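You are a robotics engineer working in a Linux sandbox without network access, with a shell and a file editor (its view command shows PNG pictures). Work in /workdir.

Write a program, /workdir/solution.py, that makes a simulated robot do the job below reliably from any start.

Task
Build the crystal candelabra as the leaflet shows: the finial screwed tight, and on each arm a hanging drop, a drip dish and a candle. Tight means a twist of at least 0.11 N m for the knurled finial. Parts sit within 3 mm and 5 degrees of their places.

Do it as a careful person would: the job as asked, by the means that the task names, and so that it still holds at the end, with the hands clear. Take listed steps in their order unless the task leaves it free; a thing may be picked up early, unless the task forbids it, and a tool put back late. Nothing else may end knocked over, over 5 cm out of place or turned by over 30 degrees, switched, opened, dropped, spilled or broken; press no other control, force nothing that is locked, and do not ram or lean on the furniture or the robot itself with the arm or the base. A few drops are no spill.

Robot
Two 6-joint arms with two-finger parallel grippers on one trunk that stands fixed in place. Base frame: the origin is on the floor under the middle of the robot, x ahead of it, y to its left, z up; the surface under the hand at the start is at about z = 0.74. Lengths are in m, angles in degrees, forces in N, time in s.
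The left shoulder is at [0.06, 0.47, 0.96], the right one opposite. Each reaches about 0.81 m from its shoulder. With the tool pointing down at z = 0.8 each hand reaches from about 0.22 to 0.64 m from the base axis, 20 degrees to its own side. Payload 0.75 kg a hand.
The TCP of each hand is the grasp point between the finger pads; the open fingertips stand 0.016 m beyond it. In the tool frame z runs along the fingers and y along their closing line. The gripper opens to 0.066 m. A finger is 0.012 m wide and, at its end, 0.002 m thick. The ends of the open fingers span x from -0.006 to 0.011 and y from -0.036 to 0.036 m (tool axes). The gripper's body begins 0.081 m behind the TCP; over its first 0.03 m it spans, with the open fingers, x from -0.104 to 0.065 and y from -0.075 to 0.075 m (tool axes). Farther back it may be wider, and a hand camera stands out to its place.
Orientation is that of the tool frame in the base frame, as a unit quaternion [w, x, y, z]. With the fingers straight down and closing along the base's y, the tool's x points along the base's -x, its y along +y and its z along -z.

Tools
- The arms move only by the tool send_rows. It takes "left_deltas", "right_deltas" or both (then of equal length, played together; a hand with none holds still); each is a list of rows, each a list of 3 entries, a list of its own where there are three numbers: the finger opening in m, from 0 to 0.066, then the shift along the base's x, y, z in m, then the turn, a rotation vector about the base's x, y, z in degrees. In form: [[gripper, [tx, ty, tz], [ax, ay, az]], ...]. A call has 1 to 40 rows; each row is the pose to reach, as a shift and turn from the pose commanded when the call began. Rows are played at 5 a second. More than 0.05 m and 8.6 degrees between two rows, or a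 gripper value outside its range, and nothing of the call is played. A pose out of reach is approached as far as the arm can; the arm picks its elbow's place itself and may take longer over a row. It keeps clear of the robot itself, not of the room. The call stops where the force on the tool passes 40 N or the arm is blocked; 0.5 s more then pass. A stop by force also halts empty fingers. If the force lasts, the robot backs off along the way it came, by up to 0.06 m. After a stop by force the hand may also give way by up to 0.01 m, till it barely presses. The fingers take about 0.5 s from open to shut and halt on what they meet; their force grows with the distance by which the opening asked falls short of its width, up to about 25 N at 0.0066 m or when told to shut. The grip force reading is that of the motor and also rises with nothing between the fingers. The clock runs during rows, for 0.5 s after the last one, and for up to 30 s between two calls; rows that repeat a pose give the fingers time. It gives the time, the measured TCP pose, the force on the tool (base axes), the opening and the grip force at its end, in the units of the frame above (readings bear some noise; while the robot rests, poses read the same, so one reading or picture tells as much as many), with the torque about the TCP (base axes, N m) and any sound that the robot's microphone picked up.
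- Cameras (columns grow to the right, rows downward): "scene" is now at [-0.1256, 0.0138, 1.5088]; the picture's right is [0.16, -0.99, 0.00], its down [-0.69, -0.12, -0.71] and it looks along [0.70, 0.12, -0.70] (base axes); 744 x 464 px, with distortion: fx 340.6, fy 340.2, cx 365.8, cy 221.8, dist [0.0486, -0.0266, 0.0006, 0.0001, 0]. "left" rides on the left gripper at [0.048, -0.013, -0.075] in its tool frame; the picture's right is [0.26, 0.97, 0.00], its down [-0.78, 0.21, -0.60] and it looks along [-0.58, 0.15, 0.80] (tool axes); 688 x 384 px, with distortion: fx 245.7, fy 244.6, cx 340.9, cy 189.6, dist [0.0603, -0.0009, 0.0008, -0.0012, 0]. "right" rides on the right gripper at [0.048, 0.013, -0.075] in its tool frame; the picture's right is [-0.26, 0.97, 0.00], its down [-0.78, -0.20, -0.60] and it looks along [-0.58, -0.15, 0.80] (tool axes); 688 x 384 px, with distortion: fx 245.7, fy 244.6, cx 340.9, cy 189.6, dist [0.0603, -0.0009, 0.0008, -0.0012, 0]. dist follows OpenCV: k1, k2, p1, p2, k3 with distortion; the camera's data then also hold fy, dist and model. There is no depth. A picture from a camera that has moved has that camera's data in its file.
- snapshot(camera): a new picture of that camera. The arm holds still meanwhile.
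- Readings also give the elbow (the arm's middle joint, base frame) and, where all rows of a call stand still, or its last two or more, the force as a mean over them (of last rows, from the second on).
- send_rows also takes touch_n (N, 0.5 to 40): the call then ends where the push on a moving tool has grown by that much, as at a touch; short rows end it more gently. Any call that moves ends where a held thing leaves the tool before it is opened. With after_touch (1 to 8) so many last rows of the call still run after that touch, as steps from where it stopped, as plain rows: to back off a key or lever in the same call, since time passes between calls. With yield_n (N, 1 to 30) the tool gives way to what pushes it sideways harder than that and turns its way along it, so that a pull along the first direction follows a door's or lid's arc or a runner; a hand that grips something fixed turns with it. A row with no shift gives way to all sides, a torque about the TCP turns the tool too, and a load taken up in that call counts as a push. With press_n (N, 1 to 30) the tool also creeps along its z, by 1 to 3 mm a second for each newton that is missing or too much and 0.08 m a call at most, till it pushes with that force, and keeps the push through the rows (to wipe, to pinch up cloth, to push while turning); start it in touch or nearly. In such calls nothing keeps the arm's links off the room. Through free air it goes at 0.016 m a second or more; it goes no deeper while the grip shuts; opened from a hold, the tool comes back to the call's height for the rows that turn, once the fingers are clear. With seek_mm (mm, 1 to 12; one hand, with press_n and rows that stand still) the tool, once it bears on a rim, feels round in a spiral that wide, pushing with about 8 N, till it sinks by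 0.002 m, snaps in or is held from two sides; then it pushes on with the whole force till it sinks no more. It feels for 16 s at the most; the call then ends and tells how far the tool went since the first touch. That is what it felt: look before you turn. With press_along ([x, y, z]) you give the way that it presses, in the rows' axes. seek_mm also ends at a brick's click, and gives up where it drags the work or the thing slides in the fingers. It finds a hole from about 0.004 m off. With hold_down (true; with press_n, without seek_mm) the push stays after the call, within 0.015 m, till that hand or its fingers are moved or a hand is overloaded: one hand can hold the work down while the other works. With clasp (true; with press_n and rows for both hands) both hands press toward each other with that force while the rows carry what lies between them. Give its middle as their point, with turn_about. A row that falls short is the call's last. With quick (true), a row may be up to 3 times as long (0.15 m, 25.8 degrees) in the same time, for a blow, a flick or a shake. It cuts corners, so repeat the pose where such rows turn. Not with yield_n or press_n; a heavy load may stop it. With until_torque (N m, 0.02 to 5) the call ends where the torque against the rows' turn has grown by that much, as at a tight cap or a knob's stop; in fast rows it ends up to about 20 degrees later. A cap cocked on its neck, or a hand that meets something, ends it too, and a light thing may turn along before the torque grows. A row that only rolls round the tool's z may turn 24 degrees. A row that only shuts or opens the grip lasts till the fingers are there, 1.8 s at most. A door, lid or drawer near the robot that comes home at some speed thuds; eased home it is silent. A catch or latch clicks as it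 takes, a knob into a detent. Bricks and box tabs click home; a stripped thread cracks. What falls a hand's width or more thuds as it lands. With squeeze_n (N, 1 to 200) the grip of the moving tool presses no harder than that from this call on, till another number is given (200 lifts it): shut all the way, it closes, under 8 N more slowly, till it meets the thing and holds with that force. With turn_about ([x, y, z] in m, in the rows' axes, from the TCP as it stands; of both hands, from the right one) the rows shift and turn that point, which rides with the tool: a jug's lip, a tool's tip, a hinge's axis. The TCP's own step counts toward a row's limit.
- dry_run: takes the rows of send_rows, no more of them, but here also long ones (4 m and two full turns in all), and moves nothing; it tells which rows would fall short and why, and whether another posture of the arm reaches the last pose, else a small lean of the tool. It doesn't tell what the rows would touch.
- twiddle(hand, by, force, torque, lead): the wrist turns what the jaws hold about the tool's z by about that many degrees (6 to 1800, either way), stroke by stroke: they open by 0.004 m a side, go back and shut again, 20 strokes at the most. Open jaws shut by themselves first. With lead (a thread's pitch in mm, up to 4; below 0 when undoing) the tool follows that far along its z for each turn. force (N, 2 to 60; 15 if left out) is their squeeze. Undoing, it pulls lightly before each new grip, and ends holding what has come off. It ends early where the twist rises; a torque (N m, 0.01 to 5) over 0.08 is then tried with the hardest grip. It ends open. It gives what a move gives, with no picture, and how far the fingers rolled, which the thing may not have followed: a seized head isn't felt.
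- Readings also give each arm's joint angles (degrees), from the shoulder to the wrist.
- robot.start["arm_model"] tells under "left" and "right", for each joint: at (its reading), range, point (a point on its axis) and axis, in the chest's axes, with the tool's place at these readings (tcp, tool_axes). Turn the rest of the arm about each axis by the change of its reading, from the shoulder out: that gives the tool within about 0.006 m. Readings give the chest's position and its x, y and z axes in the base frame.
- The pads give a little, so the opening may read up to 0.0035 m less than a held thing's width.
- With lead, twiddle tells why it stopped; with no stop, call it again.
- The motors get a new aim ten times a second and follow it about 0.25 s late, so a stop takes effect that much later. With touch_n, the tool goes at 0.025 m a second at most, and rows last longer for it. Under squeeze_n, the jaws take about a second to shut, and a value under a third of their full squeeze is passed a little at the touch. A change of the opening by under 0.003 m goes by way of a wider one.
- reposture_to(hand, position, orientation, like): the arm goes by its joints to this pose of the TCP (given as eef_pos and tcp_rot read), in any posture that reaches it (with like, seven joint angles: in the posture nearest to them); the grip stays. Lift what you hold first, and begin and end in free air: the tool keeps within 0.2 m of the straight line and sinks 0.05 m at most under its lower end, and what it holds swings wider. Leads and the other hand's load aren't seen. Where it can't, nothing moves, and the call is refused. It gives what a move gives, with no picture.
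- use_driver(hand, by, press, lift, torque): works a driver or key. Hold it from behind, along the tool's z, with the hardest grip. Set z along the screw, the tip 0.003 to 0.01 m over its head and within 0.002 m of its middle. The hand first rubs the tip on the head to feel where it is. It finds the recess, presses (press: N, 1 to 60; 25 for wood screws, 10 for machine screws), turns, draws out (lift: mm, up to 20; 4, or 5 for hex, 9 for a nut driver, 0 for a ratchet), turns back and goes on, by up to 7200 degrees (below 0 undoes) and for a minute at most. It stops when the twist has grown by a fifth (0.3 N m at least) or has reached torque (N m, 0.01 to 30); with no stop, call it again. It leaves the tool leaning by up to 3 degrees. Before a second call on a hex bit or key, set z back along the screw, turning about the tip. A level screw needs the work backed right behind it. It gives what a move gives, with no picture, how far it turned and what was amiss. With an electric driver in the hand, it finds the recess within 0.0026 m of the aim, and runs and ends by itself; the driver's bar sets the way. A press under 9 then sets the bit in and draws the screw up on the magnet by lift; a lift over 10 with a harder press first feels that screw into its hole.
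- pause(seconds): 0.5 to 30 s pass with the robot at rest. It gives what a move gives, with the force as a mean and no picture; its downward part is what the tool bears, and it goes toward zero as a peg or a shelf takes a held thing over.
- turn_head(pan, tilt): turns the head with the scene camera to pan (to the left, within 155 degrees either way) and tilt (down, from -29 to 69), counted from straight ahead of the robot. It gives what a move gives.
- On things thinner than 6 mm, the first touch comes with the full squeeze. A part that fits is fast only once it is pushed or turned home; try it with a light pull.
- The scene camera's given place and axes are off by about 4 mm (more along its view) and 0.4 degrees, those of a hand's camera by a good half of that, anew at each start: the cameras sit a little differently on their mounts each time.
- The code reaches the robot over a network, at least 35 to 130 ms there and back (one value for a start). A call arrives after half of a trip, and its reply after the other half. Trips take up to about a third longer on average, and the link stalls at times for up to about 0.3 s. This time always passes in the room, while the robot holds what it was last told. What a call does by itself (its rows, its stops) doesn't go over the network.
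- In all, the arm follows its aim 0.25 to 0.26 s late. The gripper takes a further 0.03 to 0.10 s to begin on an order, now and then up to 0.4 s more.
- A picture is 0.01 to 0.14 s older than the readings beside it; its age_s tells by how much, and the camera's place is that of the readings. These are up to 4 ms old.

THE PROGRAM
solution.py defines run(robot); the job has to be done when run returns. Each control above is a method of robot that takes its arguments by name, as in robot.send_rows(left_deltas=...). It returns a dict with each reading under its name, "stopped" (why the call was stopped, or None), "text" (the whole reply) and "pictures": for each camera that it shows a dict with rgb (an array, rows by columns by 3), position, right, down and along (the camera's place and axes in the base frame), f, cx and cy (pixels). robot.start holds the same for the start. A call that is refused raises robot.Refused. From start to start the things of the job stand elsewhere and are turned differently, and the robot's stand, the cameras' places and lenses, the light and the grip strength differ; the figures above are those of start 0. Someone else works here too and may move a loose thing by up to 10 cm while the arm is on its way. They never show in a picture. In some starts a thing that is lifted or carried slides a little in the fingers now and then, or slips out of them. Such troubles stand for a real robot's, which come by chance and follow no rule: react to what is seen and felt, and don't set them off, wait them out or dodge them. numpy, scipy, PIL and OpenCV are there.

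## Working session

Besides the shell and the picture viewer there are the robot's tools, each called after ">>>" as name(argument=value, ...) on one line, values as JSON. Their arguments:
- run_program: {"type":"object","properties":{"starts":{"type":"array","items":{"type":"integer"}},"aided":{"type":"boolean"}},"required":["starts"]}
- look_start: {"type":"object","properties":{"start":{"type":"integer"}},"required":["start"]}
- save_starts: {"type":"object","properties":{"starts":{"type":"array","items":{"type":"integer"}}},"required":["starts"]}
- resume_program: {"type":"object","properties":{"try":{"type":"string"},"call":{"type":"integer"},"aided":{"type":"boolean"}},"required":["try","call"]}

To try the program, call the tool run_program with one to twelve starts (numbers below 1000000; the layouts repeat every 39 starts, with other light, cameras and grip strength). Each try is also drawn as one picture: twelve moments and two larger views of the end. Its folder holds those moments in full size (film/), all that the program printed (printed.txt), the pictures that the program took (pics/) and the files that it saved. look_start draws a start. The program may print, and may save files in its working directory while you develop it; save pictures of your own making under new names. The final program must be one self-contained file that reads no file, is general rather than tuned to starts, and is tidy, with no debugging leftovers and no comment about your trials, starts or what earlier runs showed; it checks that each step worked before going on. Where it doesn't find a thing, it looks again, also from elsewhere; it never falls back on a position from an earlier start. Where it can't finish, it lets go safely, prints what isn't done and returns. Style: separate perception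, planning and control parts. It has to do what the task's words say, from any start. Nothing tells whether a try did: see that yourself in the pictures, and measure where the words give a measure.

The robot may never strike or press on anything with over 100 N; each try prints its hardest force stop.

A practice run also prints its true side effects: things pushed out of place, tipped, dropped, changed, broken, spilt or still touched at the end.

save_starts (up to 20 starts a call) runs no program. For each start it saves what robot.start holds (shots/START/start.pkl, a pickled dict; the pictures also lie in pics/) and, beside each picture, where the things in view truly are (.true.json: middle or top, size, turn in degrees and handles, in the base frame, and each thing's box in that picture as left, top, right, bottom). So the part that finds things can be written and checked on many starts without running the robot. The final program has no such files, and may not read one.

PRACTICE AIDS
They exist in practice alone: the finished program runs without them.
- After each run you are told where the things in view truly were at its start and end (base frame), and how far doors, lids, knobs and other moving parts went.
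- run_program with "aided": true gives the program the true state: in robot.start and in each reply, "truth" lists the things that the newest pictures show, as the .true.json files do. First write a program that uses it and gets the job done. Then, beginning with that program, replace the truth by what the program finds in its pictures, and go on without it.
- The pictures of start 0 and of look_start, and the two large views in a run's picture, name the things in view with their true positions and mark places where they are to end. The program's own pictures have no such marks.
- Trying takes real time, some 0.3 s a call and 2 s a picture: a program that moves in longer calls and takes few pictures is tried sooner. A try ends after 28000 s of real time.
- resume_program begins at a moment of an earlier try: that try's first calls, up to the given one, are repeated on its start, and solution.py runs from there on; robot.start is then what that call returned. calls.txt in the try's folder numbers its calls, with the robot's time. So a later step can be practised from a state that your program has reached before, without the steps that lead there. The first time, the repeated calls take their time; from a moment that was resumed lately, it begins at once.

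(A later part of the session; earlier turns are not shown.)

```bash
cd /workdir && awk -F'[][]' '$2>=745 && $2<=1060' runs/024_start93/log.txt | cut -c1-200 | head -230
```

```text
[745]   slide err [0.3, 1.5, 1.4] 0.3deg F [-4.5, 7.2, -7.2]
[746]   slide err [-0.8, -0.3, -0.5] 0.1deg F [-0.3, -1.3, -0.1]
[747]   grip 0.0 -> 17.7 22.2
[749]   grip 36.4 -> 36.3 0.0
[750]   slide err [0.8, -0.2, 2.1] 0.3deg F [2.7, 1.5, -0.5]
[752]   look left CB8:91 dish21:81 arm18:100 arm11:87 drop12:90g86 AB9:94 cand16:83 drop13:75(1.6,0) cand17:94(1.0,1)
[752]   look right fini24:79g83(6.2,0) colu20:100 dish22:95 arm19:81 cand15:100 cand16:92(1.8,0) cand17:91(1.3,1)
[753] checkpoint
[753] > put left <left c0.4 w19 h0.0 lean15 tool14 at[0.398, 0.231, 0.995]> cpu148
[755]   witness 92 dist 0.28 way 83 own 93
[758]   look left arm18:95 arm11:80 dish23:72(3.0,0) AB9:98 arm19:84 stan10:95 dish22:57(1.3,0) dish21:100(2.4,0) cand15:100(4.4,0) drop14:90(1.1,0) drop12:80g90 cand17:94(2.9,4)
[758]   look right arm18:76 arm11:92 dish23:46 AB9:66(1.0,0) arm19:82 stan10:91 dish22:93 dish21:80(3.0,1) cand16:92(2.4,1) colu20:97(1.6,0) drop13:91g91 fini24:88(1.7,0) cand17:68(3.0,1)
[758]   WATCH cand17  offset [5.7, -3.3, 37.2] depth -14.6 tilt [-1.5, -3.1, 0.0]
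[759]   slide err [1.1, -0.8, 1.7] 0.3deg F [1.4, -0.9, -2.5]
[761]   look left arm18:89 arm11:93 AB9:100 dish23:74(2.2,0) arm19:85 stan10:84(1.1,0) dish22:63 dish21:70 drop13:100g84(1.9,0) cand15:98(4.3,0) drop14:88 drop12:89g97 cand17:93(0.9,3)
[761]   look right arm18:84 arm11:91 AB9:72 dish23:46 arm19:83 stan10:91 dish22:96 dish21:83(3.0,1) cand16:92(2.0,1) colu20:97(1.5,0) drop13:96g92 fini24:86(1.9,0) cand17:62(4.9,1)
[761]   WATCH cand17  offset [-0.2, -1.4, 27.1] depth -4.5 tilt [-0.3, -0.4, 0.0]
[762]   press err [-1.4, 0.2, -1.8] 0.7deg F [-8.0, 5.3, -2.6]
[764]   look left arm18:94 arm11:96 dish23:71(2.7,0) AB9:100 stan10:91 dish22:63 dish21:66(1.7,0) drop13:69g68 cand15:99(4.1,0) drop14:82 drop12:88g93 arm19:85 cand17:80(3.7,4)
[764]   look right arm18:82 arm11:90 dish23:46 AB9:79 stan10:91 dish22:95 dish21:85(2.6,1) cand16:90(1.0,0) colu20:96(1.6,0) drop13:86g89 fini24:90g37(2.0,0) arm19:80 cand17:63(1.7,0)
[764]   WATCH cand17  offset [6.0, -1.0, 21.3] depth 1.3 tilt [-1.3, -3.2, 0.0]
[765]   slide err [0.7, 0.8, 0.8] 0.1deg F [1.1, -0.4, -1.8]
[766]   slide err [0.9, -0.6, 0.5] 0.1deg F [-2.1, 1.2, -2.9]
[768]   look left arm18:93 arm11:95 dish23:78(2.0,0) arm19:89 AB9:100 dish22:62 stan10:83 dish21:70(2.1,0) drop13:88g67(1.0,0) cand15:99(3.5,0) drop14:88 drop12:88g96 cand17:78(2.8,4)
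[768]   look right arm18:81 arm11:94 dish23:46 arm19:81 AB9:83 dish22:93 stan10:92 dish21:85(2.5,1) cand16:91(1.5,0) colu20:96(1.7,0) drop13:91g84 fini24:86(1.7,0) cand17:65(2.6,0)
[768]   WATCH cand17  offset [5.5, -3.4, 25.4] depth -2.8 tilt [-1.6, -3.2, 0.0]
[769]   slide err [0.6, 0.9, 1.0] 0.2deg F [-3.5, 3.4, -4.5]
[770]   press err [-2.1, 0.8, -3.1] 1.0deg F [-10.7, 8.1, -6.4]
[772]   look left arm18:92 arm11:85 dish23:79(2.9,0) dish22:66 stan10:82 AB9:97 dish21:67(2.8,0) drop13:67g77(1.1,0) cand15:98(3.3,0) drop14:84 drop12:88g100(1.1,0) arm19:79 cand17:56(5.4,6)
[772]   look right arm18:79 arm11:91 !dish23:45/c99/s1/n69 dish22:95 stan10:92 AB9:74(1.1,0) dish21:85(2.7,1) cand16:92(1.2,0) drop13:96g81 colu20:95(1.6,0) fini24:88(4.9,0) arm19:77 cand17:61(1.4,1)
[772]   WATCH cand17  offset [7.5, 0.3, 19.8] depth 2.8 tilt [-1.3, -5.2, 0.0]
[773]   slide err [-0.2, 0.7, 0.9] 0.0deg F [-6.1, 4.5, -6.3]
[774]   slide err [0.8, -0.4, 1.9] 0.3deg F [4.1, -4.2, 1.9]
[776]   look left arm18:94 arm11:98 arm19:83 dish23:82(2.0,0) stan10:89 dish22:66 AB9:100 dish21:71(3.3,0) colu20:100 drop13:73g67 cand15:99(3.0,0) drop14:77 cand17:61(1.7,1)
[776]   look right arm18:83 arm11:91 arm19:77 !dish23:42/c99/s1/n69 stan10:92 dish22:95 AB9:74 dish21:85(2.7,1) cand16:92(1.2,0) colu20:96(1.7,0) drop13:93g88 fini24:85g50(4.9,0) cand17:63(7.8,4) CLAS
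[776]   WATCH cand17  offset [1.4, -0.6, 29.4] depth -6.8 tilt [0.2, -0.5, 0.0]
[777]   press err [-2.0, -0.1, -4.2] 0.9deg F [-10.5, 7.5, -5.9]
[779]   look left arm18:90 arm11:89 dish23:80(2.3,0) dish22:68 stan10:89(1.1,0) AB9:100 dish21:70(2.8,0) drop13:70g69 cand15:100(2.7,0) arm19:78 cand17:52(5.1,7)
[779]   look right arm18:79 arm11:87 dish23:46 dish22:96 stan10:93 AB9:79(1.2,0) dish21:84(2.8,1) cand16:92(1.0,0) colu20:96(1.6,0) drop13:100g86 fini24:84(4.8,0) arm19:69 cand17:72(3.7,4)
[779]   WATCH cand17  offset [7.1, -2.0, 18.7] depth 3.9 tilt [-2.7, -5.3, 0.0]
[780]   slide err [0.8, 0.3, 0.8] 0.3deg F [1.1, 0.1, -0.8]
[781]   slide err [0.4, -0.2, 1.6] 0.0deg F [0.7, 0.8, -2.1]
[783]   look left arm11:89 arm18:89 stan10:91 arm19:89(1.3,0) dish23:86(1.8,0) dish22:72 dish21:67(3.9,0) AB9:100 drop13:71g69 cand15:100(2.9,0) cand17:53(2.4,9)
[783]   look right arm11:89 arm18:81 stan10:93 arm19:80 !dish23:43/c99/s0/n69 dish22:95 dish21:84(2.8,1) AB9:78 cand16:91 drop13:96g83 colu20:96(1.5,0) fini24:85g47(5.0,0) cand17:79(4.2,1)
[783]   WATCH cand17  offset [9.6, -4.1, 29.7] depth -7.1 tilt [-2.4, -6.3, 0.0]
[784]   slide err [0.6, 0.8, -0.1] 0.3deg F [2.9, -1.1, 0.5]
[785]   press err [-2.5, 1.0, -4.6] 0.9deg F [-11.2, 5.6, -5.6]
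[787]   look left arm11:88 arm18:93 stan10:91 dish21:77(3.6,0) dish23:100(3.1,0) dish22:87 AB9:100 cand16:88(1.2,1) colu20:82 drop13:64g74 cand15:100(2.6,0) arm19:89 cand17:59(5.7,5)
[787]   look right arm11:90 arm18:79 stan10:93 dish21:82(2.6,1) !dish23:45/c99/s0/n69 dish22:93 AB9:76 cand16:90(1.2,0) colu20:95(1.5,0) drop13:93g84 cand15:100 fini24:82g50(4.7,0) arm19:79 cand17:79(
[787]   WATCH cand17  offset [-16.6, 15.3, 21.5] depth 1.1 tilt [6.0, 7.9, 0.0]
[788]   slide err [0.5, -0.4, 0.5] 0.3deg F [5.7, -2.0, 1.0]
[789]   slide err [1.2, -0.2, 1.4] 0.2deg F [0.1, -0.8, -2.2]
[791]   look left arm11:90 arm18:86 dish22:71 stan10:90 arm19:85 dish23:75(1.7,0) dish21:65(3.9,0) AB9:100 drop13:57g63 cand15:99(3.0,0) !cand17:43/c100/s5/n183
[791]   look right arm11:92 arm18:84 dish22:96 stan10:93 arm19:80 !dish23:42/c99/s0/n69 dish21:83(2.8,1) AB9:78 cand16:92(1.1,0) drop13:96g83 colu20:96(1.4,0) cand15:100 fini24:90(5.1,0) cand17:69(2.9
[791]   WATCH cand17  offset [1.3, -3.8, 29.3] depth -6.7 tilt [-1.6, -0.8, 0.0]
[792]   slide err [-0.7, 0.4, 0.2] 0.3deg F [-6.8, 4.1, -6.9]
[793]   press err [-2.9, 0.6, -6.2] 1.3deg F [-8.1, 5.1, -2.7]
[795]   look left arm18:84 arm11:93 dish22:70 stan10:91 dish23:85(2.7,0) AB9:100 dish21:93(2.2,0) colu20:91 cand15:100(2.6,0) fini24:93 cand17:47(1.7,6) arm19:96
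[795]   look right arm18:73 arm11:91 dish22:92 stan10:91 dish23:48(1.3,0) AB9:78 dish21:82(2.9,1) cand16:89(1.0,0) colu20:96(1.4,0) drop13:98g79 cand15:100 fini24:91g55(5.5,0) cand17:58(2.8,6) !arm19:
[795]   WATCH cand17  offset [8.2, -0.8, 13.9] depth 8.7 tilt [-2.1, -5.3, 0.0]
[795] SETBACK the candle does not find its opening
[796]   slide err [0.2, 0.2, -0.3] 0.0deg F [-1.0, 0.9, -2.5]
[796] checkpoint
[796] > put left <left c1.0 w19 h0.0 lean13 tool13 at[0.402, 0.233, 0.992]> cpu156
[798]   witness 110 dist 0.35 way 79 own 95
[802]   look left arm11:82 arm19:83 arm18:93 AB9:100 stan10:86 dish22:73 colu20:85(1.5,0) fini24:100(3.0,0) drop14:100(1.5,0) !cand17:39/c100/s7/n220
[802]   look right arm11:73(1.5,0) arm19:80(1.7,0) arm18:89 AB9:80(1.1,0) stan10:90 dish22:81(3.1,0) colu20:94(1.2,0) dish21:50(2.7,1) dish23:85(4.7,1) cand16:100(1.4,1) drop13:78g80(2.0,0) fini24:95g
[802]   WATCH cand17  offset [-16.0, -35.9, 38.8] depth -16.2 tilt [-20.0, 8.9, 0.0]
[803]   slide err [-0.4, 0.1, 0.7] 0.1deg F [-1.6, 1.4, -2.3]
[805]   look left arm18:93 AB9:94 stan10:70 arm19:78 dish23:76(1.4,0) dish22:58 drop14:90 cand17:87(6.7,1)
[805]   look right arm18:89 AB9:90(1.8,0) stan10:89(2.0,0) arm11:81 arm19:82(1.8,0) dish23:80(4.8,1) dish22:84(3.2,0) dish21:48(2.7,0) cand16:100(1.0,1) colu20:95 drop13:65g68 fini24:78g88(5.7,0) drop
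[805]   WATCH cand17  offset [2.7, 7.4, 28.8] depth -6.2 tilt [1.2, 0.2, 0.0]
[806]   slide err [-0.2, 0.0, 0.6] 0.2deg F [-1.7, 0.5, -2.6]
[807]   press err [-1.2, -0.9, -1.1] 0.5deg F [-12.6, 9.0, -5.2]
[809]   look left AB9:96 arm18:89 stan10:78 dish23:75(1.2,0) dish22:59 drop14:94 arm19:82 cand17:86(0.6,2)
[809]   look right AB9:85(1.6,0) arm18:90 stan10:91(1.6,0) arm11:80 dish23:79(5.0,1) dish22:82(2.9,0) dish21:49(3.3,0) cand16:100(1.1,0) colu20:95 drop13:71g72 fini24:92g91(6.8,0) drop12:96g82(1.5,0) 
[809]   WATCH cand17  offset [-0.5, 0.2, 21.7] depth 0.9 tilt [-0.6, -0.3, 0.0]
[810]   slide err [0.8, 0.4, 0.2] 0.2deg F [6.7, -4.6, 2.0]
[811]   slide err [-0.1, -0.1, 0.9] 0.1deg F [-4.9, 3.6, -5.1]
[813]   look left arm18:91 AB9:97 stan10:79 arm19:81 dish23:78(2.0,1) dish22:58 drop14:87 cand17:88(0.2,0)
[813]   look right arm18:88 AB9:88 stan10:90(1.4,0) arm19:84 arm11:82 dish23:81(5.2,1) dish22:84(2.9,0) dish21:50(2.5,0) cand16:100 colu20:95 drop13:71g72 fini24:92g91(6.2,0) drop12:100g86(1.7,0) cand
[813]   WATCH cand17  offset [-0.1, 1.0, 26.9] depth -4.3 tilt [0.1, 0.3, 0.0]
[814]   press err [-1.0, -1.3, -1.3] 0.4deg F [-8.7, 6.2, 0.5]
[816]   look left AB9:98 arm18:95 stan10:75 dish23:78(1.9,1) dish22:58 drop14:91(1.0,0) arm19:82 cand17:83(0.2,1)
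[816]   look right AB9:87(1.1,0) arm18:90 stan10:90(1.3,0) arm11:83 dish23:85(4.7,1) dish22:84 dish21:46(2.0,0) cand16:100 colu20:95 drop13:73g74 fini24:92g92(7.2,0) drop12:96g93(1.0,0) cand15:98(2.3,
[816]   WATCH cand17  offset [-1.8, 1.7, 21.0] depth 1.6 tilt [0.5, -0.1, 0.0]
[817]   slide err [0.8, 1.0, 1.8] 0.0deg F [-3.2, 2.2, -2.4]
[818]   slide err [1.4, -0.4, -0.4] 0.1deg F [0.6, 0.0, -2.5]
[820]   look left arm18:91 AB9:96(1.3,0) stan10:83 arm19:83 dish22:59 dish23:79(2.1,0) drop14:84 cand17:88(0.6,1)
[820]   look right arm18:90(1.1,0) AB9:87 stan10:89 arm11:78 arm19:88 dish22:84(2.5,0) dish23:84(4.7,1) dish21:51(2.5,1) cand16:100 colu20:95 drop13:73g77(1.5,0) fini24:95g95(6.7,0) drop12:100g91(1.0,
[820]   WATCH cand17  offset [-0.1, 0.9, 25.9] depth -3.3 tilt [0.2, 0.3, 0.0]
[821]   press err [-0.9, -0.0, -0.3] 0.3deg F [-5.1, 4.5, 2.3]
[823]   look left AB9:96 arm18:88 stan10:77 dish22:60 dish23:62(1.6,0) drop14:94 arm19:80 cand17:89(1.3,2)
[823]   look right AB9:86(1.1,0) arm18:88 stan10:89 arm11:77 dish22:82(2.0,0) dish23:83(4.8,1) dish21:54(2.4,1) cand16:100 colu20:95 drop13:76g80(1.8,0) fini24:90g89(6.6,0) drop12:100g90 cand15:98(2.2
[823]   WATCH cand17  offset [1.3, 2.5, 21.9] depth 0.7 tilt [1.4, -0.3, 0.0]
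[824]   slide err [0.2, 0.3, 0.3] 0.2deg F [-5.7, 4.2, -5.9]
[825]   slide err [0.4, -0.7, 0.7] 0.2deg F [-3.1, 3.1, -4.0]
[827]   look left arm18:98 AB9:98 stan10:78(1.1,0) arm19:87 dish22:61 dish23:67(2.3,0) colu20:94 drop14:88 cand17:81(0.4,0)
[827]   look right arm18:88 AB9:86 stan10:88 arm19:87 arm11:81 dish22:81(2.7,0) dish23:82(5.0,1) dish21:57(2.1,1) colu20:95 cand16:100 drop13:78g71(1.6,0) fini24:90g90(6.9,0) drop12:96g88(1.1,0) cand1
[827]   WATCH cand17  offset [0.1, 1.1, 27.0] depth -4.4 tilt [-0.4, -0.1, 0.0]
[828]   press err [-0.8, -0.4, 0.2] 0.3deg F [-11.4, 9.8, -2.7]
[830]   look left arm18:91 AB9:99 stan10:85(1.1,0) dish22:48 dish23:60(2.3,0) colu20:100 drop14:85 arm19:85 cand17:77(3.0,4)
[830]   look right arm18:90 AB9:86 stan10:84(1.0,0) arm11:80 dish22:82(4.5,0) dish23:82(4.9,1) dish21:58(2.0,1) colu20:95 cand16:100 drop13:73g80(1.1,0) fini24:95g86(7.4,0) drop12:100g85(1.3,0) cand15
[830]   WATCH cand17  offset [2.2, 6.2, 21.5] depth 1.1 tilt [3.8, -1.4, 0.0]
[831]   slide err [0.7, -0.3, 0.8] 0.3deg F [5.0, -2.8, -0.4]
[832]   slide err [0.8, 0.4, 1.3] 0.4deg F [6.0, -4.0, 1.8]
[834]   look left arm18:100 stan10:77 arm19:83(1.2,2) AB9:97 dish22:66 colu20:93 drop14:91 cand17:53(3.4,4)
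[834]   look right arm18:87 stan10:89(1.1,0) arm19:89 AB9:86 arm11:84(1.1,0) dish22:83(3.1,0) dish21:56(2.1,1) dish23:85(4.6,1) colu20:96 cand16:100 drop13:75g80(1.1,0) fini24:98g92(7.6,0) drop12:100g
[834]   WATCH cand17  offset [2.5, 8.6, 27.2] depth -4.6 tilt [2.1, -0.8, 0.0]
[835]   slide err [0.9, -0.5, 0.8] 0.2deg F [0.0, 0.2, -3.0]
[836]   press err [-1.6, 0.4, -5.0] 0.8deg F [-12.0, 9.7, -6.5]
[838]   look left arm18:84 stan10:75 AB9:99 dish22:67 colu20:96 drop14:95g90 arm19:84 !cand17:43/c100/s1/n163
[838]   look right arm18:90(1.0,0) stan10:87(1.3,0) AB9:86 arm11:86(1.1,0) dish22:80(3.1,0) colu20:95 dish21:54(2.0,1) dish23:82(4.5,1) cand16:100 drop13:75g80(1.0,0) fini24:92g94(7.0,0) drop12:92g91(
[838]   WATCH cand17  offset [-14.4, -30.1, 18.9] depth 3.7 tilt [-15.7, 7.4, 0.0]
[838] SETBACK the candle does not find its opening
[839]   slide err [0.3, -1.1, -0.3] 0.2deg F [8.2, -6.2, 2.6]
[839] checkpoint
[839] > put left <left c1.4 w19 h0.0 lean19 tool18 at[0.4, 0.229, 0.996]> cpu162
[842]   witness 88 dist 0.28 way 83 own 92
[845]   look left arm18:79 arm19:69 AB9:98 dish23:71 stan10:58 dish22:53 colu20:91 fini24:100(3.2,0) cand15:100 drop14:81 cand17:63(3.0,5)
[845]   look right arm18:77 arm11:89 arm19:85(1.3,1) AB9:75 !dish23:45/c97/s2/n69 stan10:89 dish22:97 colu20:97(1.4,0) dish21:87(2.0,1) cand16:96 fini24:86(1.7,0) drop13:100g88 cand15:100 !cand17:92/c
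[845]   WATCH cand17  offset [6.9, 1.8, 37.7] depth -15.1 tilt [-1.5, -4.4, 0.0]
[846]   slide err [-0.3, -0.9, 2.0] 0.2deg F [2.4, -1.4, 1.5]
[848]   look left arm18:95 arm11:73 arm19:76 AB9:100 dish23:77 dish22:57 stan10:69 colu20:96 fini24:97g96(3.5,0) drop14:85 cand15:100 cand17:69(3.8,5)
[848]   look right arm18:78 arm11:88 arm19:82 AB9:69 !dish23:37/c97/s1/n70 dish22:94 stan10:89 colu20:97(1.6,0) dish21:85(2.3,1) cand16:91 fini24:86(1.6,0) drop13:87g83(1.1,0) cand15:100 !cand17:29/c1
[848]   WATCH cand17  offset [7.0, 0.0, 29.0] depth -6.4 tilt [-0.3, -4.1, 0.0]
[849]   slide err [0.7, -0.9, 1.5] 0.2deg F [1.0, 0.0, -2.5]
[850]   press err [-1.5, 1.3, -1.1] 0.4deg F [-8.4, 8.0, -2.1]
[852]   look left arm18:88 arm11:86 AB9:100 dish22:58 stan10:89(1.1,0) colu20:92 fini24:100g86(2.8,1) drop14:89 arm19:75(2.0,2) cand17:63(3.5,3)
[852]   look right arm18:76 arm11:92 AB9:79 dish22:95 !dish23:39/c97/s2/n70 stan10:93 colu20:96(2.3,0) dish21:86(2.8,1) cand16:93(1.4,0) fini24:84(1.6,0) drop13:98g81 arm19:79 !cand17:37/c100/s4/n131
[852]   WATCH cand17  offset [7.6, -0.0, 22.6] depth -0.0 tilt [-0.6, -3.4, 0.0]
[853]   slide err [0.2, 0.6, 0.3] 0.0deg F [-0.7, 0.7, -2.7]
[854]   slide err [1.0, -0.3, 1.8] 0.3deg F [2.2, -1.5, 0.4]
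[856]   look left arm18:84 arm19:81 AB9:100 dish22:63 stan10:87 colu20:97 fini24:98g84(3.1,0) drop14:96 cand17:53(4.0,4)
[856]   look right arm18:77 arm11:90 arm19:80(1.1,1) AB9:81 dish22:95 stan10:93 !dish23:36/c97/s1/n69 colu20:94(2.1,0) dish21:86(2.8,1) cand16:93(1.3,0) fini24:86(1.4,0) drop13:96g79 !cand17:35/c100/s
[856]   WATCH cand17  offset [7.8, -0.1, 28.5] depth -5.9 tilt [-1.9, -3.7, 0.0]
[857]   slide err [0.7, 0.3, 1.2] 0.3deg F [3.9, -2.7, -0.4]
[858]   press err [-1.8, 1.3, -3.8] 0.8deg F [-10.6, 8.1, -5.4]
[860]   look left arm18:67 dish22:67 AB9:100 stan10:89 colu20:97 fini24:100g88(3.1,0) arm19:73 cand17:53(4.6,6)
[860]   look right arm18:77 arm11:89 dish22:95 AB9:79 stan10:89 !dish23:35/c99/s1/n68 colu20:96(1.8,0) dish21:87(2.7,1) fini24:90(5.0,0) cand16:89(1.0,0) drop13:91g82 arm19:78 !cand17:25/c100/s0/n115
[860]   WATCH cand17  offset [7.7, -0.3, 16.9] depth 5.7 tilt [-1.6, -5.7, 0.0]
[861]   slide err [-1.3, 0.7, 0.7] 0.3deg F [-6.8, 4.2, -7.4]
[862]   slide err [0.5, -1.2, 2.9] 0.3deg F [3.2, -2.5, 2.2]
[864]   look left stan10:86 arm19:69(1.7,1) dish22:65 AB9:100 colu20:97 fini24:98g90(3.9,0) cand17:56(1.3,3)
[864]   look right arm18:81 arm11:89 stan10:94 arm19:80 dish22:95 !dish23:37/c99/s1/n68 AB9:84 dish21:87(2.7,1) colu20:95(1.9,0) fini24:73(3.8,0) cand16:95(1.0,0) drop13:96g82(1.1,0) !cand17:28/c100/s
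[864]   WATCH cand17  offset [2.1, -0.0, 29.5] depth -6.9 tilt [-1.8, -1.9, 0.0]
[865]   slide err [0.4, -0.1, 0.7] 0.2deg F [3.5, -1.2, 0.4]
[866]   press err [-2.3, 0.9, -4.3] 1.1deg F [-11.0, 7.0, -5.8]
[868]   look left arm11:77 stan10:90 dish22:74 AB9:100 dish21:80(3.8,0) colu20:100(2.0,0) fini24:100g86(4.0,0) cand17:53(5.1,6)
[868]   look right arm18:83 arm11:88 stan10:93 dish22:98 !dish23:37/c99/s1/n67 AB9:74 dish21:84(2.7,1) colu20:96(2.0,0) cand16:90(1.0,0) fini24:79(4.2,0) drop13:96g81 cand15:100 !cand17:25/c100/s11/n1
[868]   WATCH cand17  offset [8.4, 2.4, 17.5] depth 5.1 tilt [-0.7, -5.7, 0.0]
[869]   slide err [0.7, 0.5, 0.8] 0.2deg F [5.7, -2.8, 1.7]
[870]   slide err [0.7, -0.4, 2.5] 0.4deg F [1.7, -2.1, -0.3]
[872]   look left arm11:94 stan10:87 arm19:52(1.0,0) dish21:72(3.8,0) dish22:50(2.6,0) drop13:82g60 fini24:100g79 cand17:57(1.0,3)
[872]   look right arm11:91 arm18:82 stan10:93 arm19:81(1.3,1) dish21:84(3.0,1) !dish23:39/c99/s1/n67 dish22:94(1.1,0) AB9:81 cand16:93 drop13:93g82(1.1,0) colu20:96(1.8,0) fini24:69g32(3.3,0) cand15:
[872]   WATCH cand17  offset [2.9, -1.0, 28.1] depth -5.5 tilt [-1.6, -1.6, 0.0]
[873]   slide err [0.5, -0.2, 0.8] 0.4deg F [6.5, -1.6, 1.4]
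[874]   press err [-1.8, 1.3, -4.8] 0.8deg F [-9.1, 4.7, -3.1]
[876]   look left arm11:89 stan10:91 dish21:78(4.0,0) dish22:82(1.8,0) drop13:92g65 fini24:92g88(1.3,0) cand17:56(8.5,12) arm19:95
[876]   look right arm11:89 arm18:79 stan10:91 dish21:84(2.7,1) !dish23:38/c99/s1/n69 dish22:94 AB9:78 cand16:92(1.0,0) drop13:96g82 colu20:94(1.7,0) fini24:82g44(4.5,0) cand15:100 !cand17:16/c100/s14
[876]   WATCH cand17  offset [-21.2, 12.2, 18.6] depth 4.0 tilt [4.4, 10.4, 0.0]
[877]   slide err [1.4, 0.1, 0.8] 0.1deg F [6.2, -2.2, 0.8]
[878]   slide err [1.1, 0.0, 2.2] 0.4deg F [0.9, -0.2, -2.1]
[880]   look left arm11:80 dish22:65(1.8,1) stan10:84 arm19:66(1.1,0) AB9:100 dish21:77(3.1,0) colu20:100(1.6,0) fini24:100g83(3.8,0) cand17:57(4.8,7)
[880]   look right arm18:79 arm11:89 dish22:92(1.4,1) stan10:89 arm19:79 !dish23:41/c99/s2/n69 AB9:79 dish21:80(2.6,1) colu20:96(1.7,0) cand16:85(1.0,0) fini24:75g52(3.6,0) drop13:93g79 cand15:100 !ca
[880]   WATCH cand17  offset [10.1, -0.5, 29.3] depth -6.7 tilt [-2.2, -4.9, 0.0]
[881]   slide err [-0.6, -0.2, 1.7] 0.2deg F [-4.1, 1.6, -3.1]
[882]   press err [-3.1, 2.0, -6.9] 1.3deg F [-11.1, 7.3, -5.6]
[884]   look left arm11:91 arm18:100 stan10:86(1.1,0) dish22:69 dish23:87 dish21:70(6.0,0) AB9:100 colu20:100(1.1,0) drop13:69g63 fini24:100g94(2.7,0) cand15:100(1.1,0) cand17:54(1.5,2)
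[884]   look right arm11:89 arm18:80 stan10:91 dish22:98 !dish23:41/c99/s1/n69 dish21:84(2.7,1) AB9:81 colu20:95(1.6,0) cand16:95 drop13:93g84(1.1,0) fini24:91g47(4.7,0) cand15:100 !cand17:16/c100/s5/
[884]   WATCH cand17  offset [8.7, 1.4, 13.8] depth 8.8 tilt [0.2, -2.2, 0.0]
[884] SETBACK the candle does not find its opening
[885]   slide err [-0.7, 1.4, 0.0] 0.2deg F [-6.2, 3.5, -7.1]
[885] checkpoint
[885] > put left <left c2.2 w19 h0.0 lean17 tool17 at[0.406, 0.228, 0.997]> cpu169
[887]   witness 105 dist 0.28 way 83 own 92
[890]   look left arm18:90 arm11:83 stan10:88(1.4,0) arm19:73(1.1,1) dish23:90(4.3,0) AB9:100 dish22:80 colu20:98(1.3,0) cand16:95 !cand17:42/c100/s1/n200 !cand17:42/c100/s0/n203
[890]   look right arm18:78 arm11:94 stan10:93 arm19:83 !dish23:44/c98/s2/n64 AB9:76 dish22:94 colu20:97(1.6,0) cand16:90 dish21:86(2.5,1) drop13:96g87 fini24:90(1.4,0) !cand17:28/c100/s9/n123 !cand17
[890]   found cand17 [0.413, 0.211, 0.999] tilt32 s0.66 c1.00 g1.00 n166
[890]   reconsider cand17 0.5467836410678618 ['w0.68 m0.55 tilt32']
[890]   WATCH cand17  offset [-44.5, -30.7, 52.4] depth -29.8 tilt [-19.1, 24.6, 0.0]
[891]   slide err [-0.3, 0.9, 1.5] 0.2deg F [1.6, -1.2, 0.4]
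[893]   look left AB9:100 arm11:91 arm19:73 stan10:80 dish21:74(1.5,0) dish22:50 cand16:100 drop13:89 drop14:73 cand17:69(2.7,3)
[893]   look right AB9:81 arm18:79 arm11:93 arm19:84 dish23:46 stan10:93 dish21:85(2.3,0) dish22:96 cand16:92 colu20:97(1.9,0) drop13:93g80 fini24:90(2.2,0) cand17:62(3.8,1) CLASH62
[893]   WATCH cand17  offset [2.0, 6.2, 28.4] depth -5.8 tilt [2.6, -0.7, 0.0]
[894]   slide err [-0.0, -0.8, 1.3] 0.3deg F [1.5, -0.4, -0.6]
[895]   press err [-0.3, 0.3, -3.3] 0.6deg F [-12.8, 12.8, -7.3]
[897]   look left AB9:100 stan10:80 dish22:51 dish21:69(1.1,0) drop14:81 arm19:85 cand17:73(0.8,2)
[897]   look right arm18:82 AB9:79 arm11:94 !dish23:45/c99/s1/n67 stan10:91 dish22:94(1.3,0) dish21:88(2.2,0) cand16:93(1.2,0) colu20:96(1.9,0) drop13:93g80 fini24:86(1.7,0) arm19:79 cand17:63(2.6,3)
[897]   WATCH cand17  offset [-0.1, -1.7, 19.0] depth 3.6 tilt [1.8, 0.3, 0.0]
[897] > insert left cand17 cpu172
[898]   press err [0.7, 0.3, 0.7] 0.3deg F [12.8, -10.5, 2.6]
[900]   look left AB9:99 stan10:53 dish22:48(1.6,1) dish21:82 cand16:100 drop14:91 arm19:82 cand17:72(0.8,1)
[900]   look right AB9:79 arm18:78 arm11:94 stan10:91 !dish23:32/c99/s1/n68 dish22:93 dish21:87(2.5,0) cand16:91 colu20:96(1.8,0) drop13:91g86(1.5,0) fini24:84(1.7,0) arm19:80 cand17:60(2.4,3)
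[900]   WATCH cand17  offset [-0.5, -3.0, 7.9] depth 14.7 tilt [-2.2, 0.2, 0.0]
[901]   press err [0.9, 0.9, 3.7] 0.6deg F [12.9, -11.1, 6.9]
[903]   look left arm11:89 AB9:97 dish21:73(2.1,0) dish22:47(3.7,0) stan10:69(1.3,0) cand16:92(1.4,0) drop14:91 arm19:82(1.7,1) cand17:64(1.9,2)
[903]   look right arm11:92 arm18:79 AB9:76 dish21:86(2.5,0) !dish23:43/c99/s1/n68 !dish22:20/c76/s1/n88 stan10:92 cand16:90(1.2,0) colu20:99(1.8,0) drop13:89g82(1.3,0) fini24:84(2.0,0) arm19:64 cand1
[903]   WATCH cand17  offset [-7.6, -6.4, 4.7] depth 17.9 tilt [-3.2, 3.9, 0.0]
[903] SETBACK the candle sticks on its way in
[904]   slide err [0.3, 0.1, -0.3] 0.1deg F [7.6, -6.3, 3.0]
[904] checkpoint
[904] > set_down left <rest c3.4 at[0.538, 0.325, 0.857]> cpu175
[908]   slide err [0.8, -0.2, 1.1] 0.2deg F [10.4, -0.4, -0.6]
[909]   look left stan10:76(1.9,0) AB9:100 arm19:89 dish22:82 cand17:71(2.0,2)
[910]   slide err [-0.8, 0.6, 1.0] 0.2deg F [-5.9, 0.2, -2.7]
[912]   grip 35.7 -> 35.5 0.1
[913]   slide err [-1.6, -0.1, 0.2] 0.3deg F [-7.2, 1.1, -4.4]
[914]   look left AB9:95 stan10:77 arm19:82 dish22:65(5.7,1) !cand17:43/c100/s23/n81 !cand17:45/c100/s9/n64
[914] checkpoint
[914] > examine cand17 cpu176
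[914] > inspect     cand17 cpu176
[916]   look left AB9:96 arm11:94(1.6,0) dish21:97(1.8,0) stan10:69 cand16:97(3.2,0) !cand17:25/c100/s5/n143 !cand17:53/c100/s10/n76
[918]   look left AB9:75 !cand17:40/c100/s7/n146 cand17:60(20.9,1)
[920]   look left AB9:87 !cand17:14/c100/s3/n111 !cand17:19/c100/s18/n67
[920]   reconsider cand17 0 []
[920] SETBACK the candle is not where it seemed to be
[920] checkpoint
[920] > hunt  cpu177
[922]   look scene CB8:98(1.4,0) AB9:92(1.5,0) arm19:86(4.9,0) stan10:83(2.7,0) arm11:91(1.7,0) dish23:76(8.4,0) arm18:84(1.2,0) dish22:85(2.0,0) dish21:81(3.0,0) cand15:90 cand16:88(1.8,0) fini24:93(
[922] > inspect     cpu178
[924]   look left arm19:84 arm11:91 dish22:69(1.9,1) AB9:91 dish21:91(2.0,0) arm18:100 stan10:91 drop14:80g69(1.6,0) colu20:100 cand16:100
[927]   look left AB9:89 dish22:46 arm19:70 drop14:74g66
[929]   look left AB9:97 arm19:89 stan10:80 dish22:62(5.0,1) arm11:100 drop14:86g86(1.3,0) colu20:100(2.4,0)
[929] > inspect     cpu179
[931]   look left AB9:99
[931] > inspect     cpu180
[933]   look left AB9:99
[933] > inspect     cpu180
[935]   look left AB9:93 stan10:82(2.4,0) arm19:64 drop14:85g99 dish22:93(4.1,0) colu20:100
```

```bash
cd /workdir && cat dev/tail.py dev/wt.py dev/tr.py dev/moves.py
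```

```text
# ---- development only ----
import pickle, time, traceback, sys, io, os, functools
_LOG = open("log.txt", "w") if "OFFLINE" not in globals() else sys.stdout
np.set_printoptions(precision=1, suppress=True, linewidth=200)
def LOG(*a):
    print(f"[{REC.count if REC else 0}]", *a, file=_LOG, flush=True)
REC = None
MAXCALLS, MAXWALL = 1400, 5400
class Rec:
    def __init__(s, r, count=0):
        s._r = r; s.start = r.start; s.Refused = r.Refused; s.count = count; s.file = open("calls.pkl", "wb"); s.last = r.start
        pickle.dump(("start", {"count": count}, r.start), s.file); s.truth = {}; s.first = count; s.t0 = time.time()
    def __getattr__(s, n):
        def f(**k):
            s.count += 1
            if s.count - s.first > MAXCALLS or time.time() - s.t0 > MAXWALL: raise TimeoutError('budget')
            try: out = getattr(s._r, n)(**k)
            except s.Refused as e:
                LOG("REFUSED", n, e); pickle.dump((n, k, str(e)), s.file); raise
            slim = dict(out); slim["pictures"] = {c: {a: b for a, b in d.items() if a != "rgb"} for c, d in (out.get("pictures") or {}).items()}
            pickle.dump((n, k, slim), s.file); s.file.flush()
            if n != "snapshot": s.last = out
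            if out.get("truth"): s.truth = out["truth"]
            if out.get("stopped"): LOG("stopped:", out["stopped"])
            for line in out.get("text", "").splitlines():
                if "sound" in line.lower() or "heard" in line.lower(): LOG("SOUND", line[:200])
            return out
        return f
class _P(pickle.Pickler):
    def persistent_id(s, o):
        if o is REC: return "REC"
        if isinstance(o, Picture): return "None"
        if isinstance(o, (Kind, type)):
            for n, v in globals().items():
                if v is o and (isinstance(o, Kind) or o.__module__ == __name__) and n[0].isupper(): return n
class _U(pickle.Unpickler):
    def persistent_load(s, n): return globals().get(n)
def mm(v): return (np.asarray(v) * 1e3).round(1).tolist()
def short(b): return f"{b.kind.name.replace('candle board', 'CB').replace('arm board', 'AB')[:4]}{b.slots.start // 6}"
def brief(a):
    if isinstance(a, Hand): return a.side
    if isinstance(a, Body): return short(a)
    if isinstance(a, Kind): return a.name
    if isinstance(a, Placing): return short(a.body)
    if isinstance(a, Seat): return short(a.part) if a.part else ""
    if isinstance(a, Choice) and a.grasp is None: return f"<rest c{a.cost:.1f} at{a.tool[:3, 3].round(3).tolist()}>"
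    if isinstance(a, Choice): return f"<{a.limb.side} c{a.cost:.1f} w{a.grasp.width*1e3:.0f} h{a.grasp.handicap} lean{angle_between(a.grasp.frame[:3, 2], -Z):.0f} tool{angle_between(a.tool[:3, 2], -Z):.0f} at{a.tool[:3, 3].round(3).tolist()}{' TIGHT' * (a.grasp.spare < .018)}{' ABOVE' * (a.way is not Z)}>"
    if isinstance(a, list) and a and isinstance(a[0], Choice): return brief(a[0])
    if isinstance(a, list) and a and isinstance(a[0], Body): return str([short(b) for b in a])
    return ""
def traced(cls, *names):
    for n in names:
        def w(self, *a, _f=getattr(cls, n), _n=n, **k):
            LOG(">", _n, *[brief(x) for x in a], f"cpu{time.process_time():.0f}"); return _f(self, *a, **k)
        setattr(cls, n, w)
def after(cls, n):
    def deco(g):
        f = getattr(cls, n)
        def w(self, *a, **k):
            out = f(self, *a, **k); g(self, out, *a); return out
        setattr(cls, n, w)
    return deco
traced(Skills, "take", "close_in", "put", "insert", "screw", "pass_on", "slide_stand", "set_down", "hunt", "leave", "find_stand_again", "inspect", "mend", "hang", "confirm", "examine")
_FITS = []
@after(World, "sighting")
def _(w, out, view, body, *a):
    if not out: return
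    fit, sound = out.fit, out.fit.sound
    if sound or fit.points > 25:
        _FITS.append((view.picture, f"{'' if sound else '!'}{short(body)}:{fit.support*100:.0f}" + (f"g{fit.glass*100:.0f}" if fit.glass < 1 else "") + (f"/c{fit.colour*100:.0f}/s{fit.surprise:.0f}/n{fit.points}" if not sound else f"({length(fit.step[:3])*1e3:.1f},{np.degrees(length(fit.step[3:])):.0f})" if length(fit.step[:3]) > 0.001 or isinstance(body.parent, Limb) else "")))
@after(World, "surprise")
def _(w, out, ss):
    if len(ss) > 1 and out > 25: _FITS.append((ss[-1].view.picture, f"CLASH{out:.0f}"))
@after(World, "observe")
def _(w, out, pictures, *a):
    for picture in pictures:
        LOG("  look", picture.camera, *[t for p, t in _FITS if p is picture])
        if "HOOK" in globals(): HOOK(w, picture)
    _FITS.clear()
@after(Search, "move")
def _(s, out, body, fit):
    LOG("  found", short(body), apply(fit.frame, body.kind.mesh.middle).round(3).tolist(), f"tilt{angle_between(fit.frame[:3, 2], Z):.0f} s{fit.support:.2f} c{fit.colour:.2f} g{fit.glass:.2f} n{fit.points}")
_RANK = []
@after(Search, "ranked")
def _(s, out, *a): _RANK[:] = out
@after(Search, "reconsider")
def _(s, out, body, *a): LOG("  reconsider", short(body), out, [f"w{v.weight:.2f} m{v.merit:.2f} tilt{angle_between(v.fit.frame[:3, 2], Z):.0f}" for v in _RANK[:6]])
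@after(Planner, "side_views")
def _(p, out, worker, placing):
    if len(out):
        eye = apply(p.other(worker).linkage(out[0])[0], p.world.cameras[p.other(worker).side].local[:3, 3]); ray = apply(placing.tool(short_of(placing.body.kind, 0)), placing.tip) - eye
        LOG("  witness", len(out), f"dist {length(ray):.2f} way {angle_between(ray, placing.way):.0f} own {angle_between(ray, placing.body.middle - p.world.cameras[worker.side].frame[:3, 3]):.0f}")
    else: LOG("  witness NONE")
@after(Planner, "route")
def _(p, out, limb, *a):
    if out is None: LOG("  no route", limb.side)
@after(Hand, "slide")
def _(h, out, tool, *a):
    e = difference(h.limb.frame, tool); LOG("  slide err", mm(e[:3]), f"{np.degrees(length(e[3:])):.1f}deg F", REC.last.get(h.side + "_wrist_force"))
@after(Hand, "haul")
def _(h, out, tool, force):
    LOG("  haul", force, "lag", mm(difference(forward(h.side, h.command - h.aim(h.limb.joints) + h.limb.joints), forward(h.side, h.limb.joints))[:3]), "at", mm(h.limb.frame[:3, 3]), "F", REC.last.get(h.side + "_wrist_force"), "open", mm(h.limb.opening))
@after(Hand, "grip")
def _(h, out, opening):
    LOG("  grip", mm(opening), "->", mm(h.limb.opening), REC.last.get(h.side + "_grasp_force"))
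@after(Planner, "stand_goal")
def _(p, out, stand, *a):
    LOG("stand at", mm(stand.frame[:2, 3]), "goal", None if out is None else mm(out[:2, 3]))
@after(Planner, "freeing_site")
def _(p, out, stand, bodies, *a):
    if out is not None: LOG("FREEING", brief(bodies), mm(stand.frame[:2, 3]), "goal", mm(out[:2, 3]))
def _seat(seat):
    if seat.part: LOG("  seated?", short(seat.part), mm(seat.misfit[0]), f"lean {seat.misfit[1]:.1f} misses", seat.part.misses, seat.filled)
@after(Skills, "leave")
def _(s, out, hand, p): _seat(p.seat)
@after(Skills, "confirm")
def _(s, out, seat): _seat(seat)
@after(Job, "check_all")
def _(job, out): [_seat(seat) for kind in PARTS for seat in job.seats(kind)]
_init = Setback.__init__
JOB = None
_job_init = Job.__init__
def _j(job, *a):
    global JOB
    _job_init(job, *a); JOB = job
Job.__init__ = _j
def _i(s, *a):
    LOG("SETBACK", *a); _init(s, *a)
    if "OFFLINE" not in globals() and JOB is not None:
        os.makedirs("ck", exist_ok=True); _P(open(f"ck/s{REC.count}.pkl", "wb")).dump(JOB)
Setback.__init__ = _i
def print(*a, _p=print, **k):
    if "file" in k: _p(*a, **k)
_stock = Job.take_stock
def _t(job):
    if "OFFLINE" not in globals():
        os.makedirs("ck", exist_ok=True); _P(open(f"ck/{REC.count}.pkl", "wb")).dump(job); LOG("checkpoint")
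    _stock(job)
Job.take_stock = _t
RESUME, UNTIL = None, None
def steps(job):
    if UNTIL: job.undone = lambda f=job.undone: {k: n for k, n in f().items() if PARTS.index(k) < PARTS.index(UNTIL)}; job.checked = True
    job.build()
def run(robot):
    global REC, JOB
    REC = Rec(robot, RESUME[1] if RESUME else 0)
    job = None
    try:
        if RESUME: job = JOB = _U(open(f"/workdir/runs/{RESUME[0]}/ck/{RESUME[1]}.pkl", "rb")).load()
        else:
            job = Job(REC); job.skills.hunt([job.skills.wake()])
        steps(job)
        end = "ok"
    except Exception as e:
        LOG(traceback.format_exc()); end = repr(e)[:100]
    try: job.wind_up(); REC.snapshot(camera="scene")
    except Exception as e: LOG(traceback.format_exc())
    LOG("END", end, f"cpu{time.process_time():.0f}"); sys.stdout.write(end + "\n")
def truth_of(name): return [(t["centre"], t["yaw"], t["tilt"]) for t in REC.truth if name in t["name"]]
@after(Hand, "roll")
def _(h, out, degrees, *a):
    LOG("  roll", round(degrees), "q7", round(h.limb.joints[5], 1), "T", REC.last.get(h.side + "_torque"), "F", REC.last.get(h.side + "_wrist_force"), "open", mm(h.limb.opening), truth_of("finial"))
@after(Hand, "press")
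def _(h, out, tools, *a):
    e = difference(h.limb.frame, tools[-1]); LOG("  press err", mm(e[:3]), f"{np.degrees(length(e[3:])):.1f}deg F", REC.last.get(h.side + "_wrist_force"))
@after(Skills, "watch")
def _(s, out, hand, p, *a):
    e = inverse(p.seat.frame) @ p.body.frame
    LOG("  WATCH", short(p.body), "MISSES" * p.body.misses, "offset", mm(p.offset), "depth", mm(p.depth), "tilt", np.degrees(rotation_vector(aligning(Z, e[:3, 2]) if p.body.kind.round else e[:3, :3])).round(1).tolist())
"""python dev/wt.py RUN KIND [FROM TO]: believed (WATCH) against true offsets of a part from its seat"""
import sys,re; sys.path.insert(0,'/workdir/dev')
from lib import *
def true_offset(truth,kind):
    T=lambda n:[t for t in truth if n in t['name'] and 'board' not in t['name']]
    bases=[truth_frame(t)[1] for t in T('stand' if kind in (COLUMN,FINIAL,ARM) else 'scroll arm')]
    seats=[b@s for b in bases for s in (SOCKETS if kind is ARM else [SEATS[kind]])]
    mid=np.array([0,0,.061]) if kind is CANDLE else kind.mesh.middle
    return [(apply(inverse(s),np.array(t['centre']))-mid,t['tilt'],np.array(t['centre'])) for t in T(kind.name) for s in seats]
def report(d,kind,a=0,b=9999):
    C=load_calls(d); base=C[0][1].get('count',0); side='left'
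    for l in open(f'/workdir/runs/{d}/log.txt'):
        m=re.match(r'\[(\d+)\]',l)
        if not m or not a<=int(m[1])<=b: continue
        i=int(m[1]); key=kind.name[:4]
        if '> put' in l or '> mend' in l: side='right' if 'right' in l else 'left'; head=l
        if re.search(r'WATCH '+key,l):
            if head: print(head.rstrip()[:120]); head=None
            o=C[i-base][2]; j=i
            while C[j-base][0]=='snapshot': j-=1
            p=np.array(C[j-base][2][side+'_eef_pos'])
            c=[x for x in true_offset(o.get('truth') or [],kind) if length(x[2]-p)<0.11]
            t=min(c,key=lambda x:length(x[0])) if c else None
            print(l.rstrip().replace('  WATCH ','').replace(', ',','),'| true', (t[0]*1e3).round().astype(int).tolist() if t else None, t and t[1])
        elif 'SETBACK' in l and kind.name in l or 'seated? '+key in l and i<C.__len__()-30: print(l.rstrip()[:110])
if __name__=='__main__':
    report(sys.argv[1],globals()[sys.argv[2]],*map(int,sys.argv[3:]))
"""python dev/tr.py RUN FROM TO side name1 name2..: truth of things (nearest to the hand) + readings per call"""
import sys; sys.path.insert(0,'/workdir/dev')
from lib import *
d,a,b,side=sys.argv[1],int(sys.argv[2]),int(sys.argv[3]),sys.argv[4]
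C=load_calls(d); base=C[0][1].get('count',0); p=None
for i in range(a,b+1):
    n,k,o=C[i-base]
    if isinstance(o,str): print(i,n,o); continue
    s=f'{i} {n[:4]}'
    if n!='snapshot':
        p=np.array(o[side+'_eef_pos']); q=posture_reading(o,side)[0]
        s+=f" r{len(k.get(side+'_deltas',[]))} {(p*1e3).round(1).tolist()} q{q.round().astype(int).tolist()} F{np.round(o[side+'_wrist_force']).astype(int).tolist()} o{o[side+'_opening']*1e3:.1f}"
    for w in sys.argv[5:]:
        T=[t for t in o.get('truth') or [] if w in t['name']]
        if T and p is not None:
            t=min(T,key=lambda t:length(t['centre']-p)); s+=f" {w[:4]}{(np.array(t['centre'])*1e3).round().astype(int).tolist()}y{t['yaw']:.0f}t{t['tilt']:.0f}"
    print(s.replace(', ',','))
"""python dev/moves.py RUN name [min mm]: calls at which a thing of that name shows at a new place (not near a hand)"""
import sys; sys.path.insert(0,'/workdir/dev')
from lib import *
C=load_calls(sys.argv[1]); base=C[0][1].get('count',0); seen=[]; lim=float(sys.argv[3]) if len(sys.argv)>3 else 2.5; hands=None
for i,(n,k,o) in enumerate(C):
    if not isinstance(o,dict): continue
    if 'left_eef_pos' in o: hands=[(np.array(o[s+'_eef_pos']),o[s+'_opening'],o[s+'_grasp_force']) for s in SIDES]
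    for t in o.get('truth') or []:
        if sys.argv[2] in t['name'] and 'board' not in t['name']:
            c=np.array(t['centre'])
            if any(length(c-p)<0.09 and f>5 for p,w,f in hands): continue
            if not any(length(c-s)<lim/1e3 for s in seen): seen.append(c); print(i+base,n,t['name'],t['centre'],t['tilt'])
```

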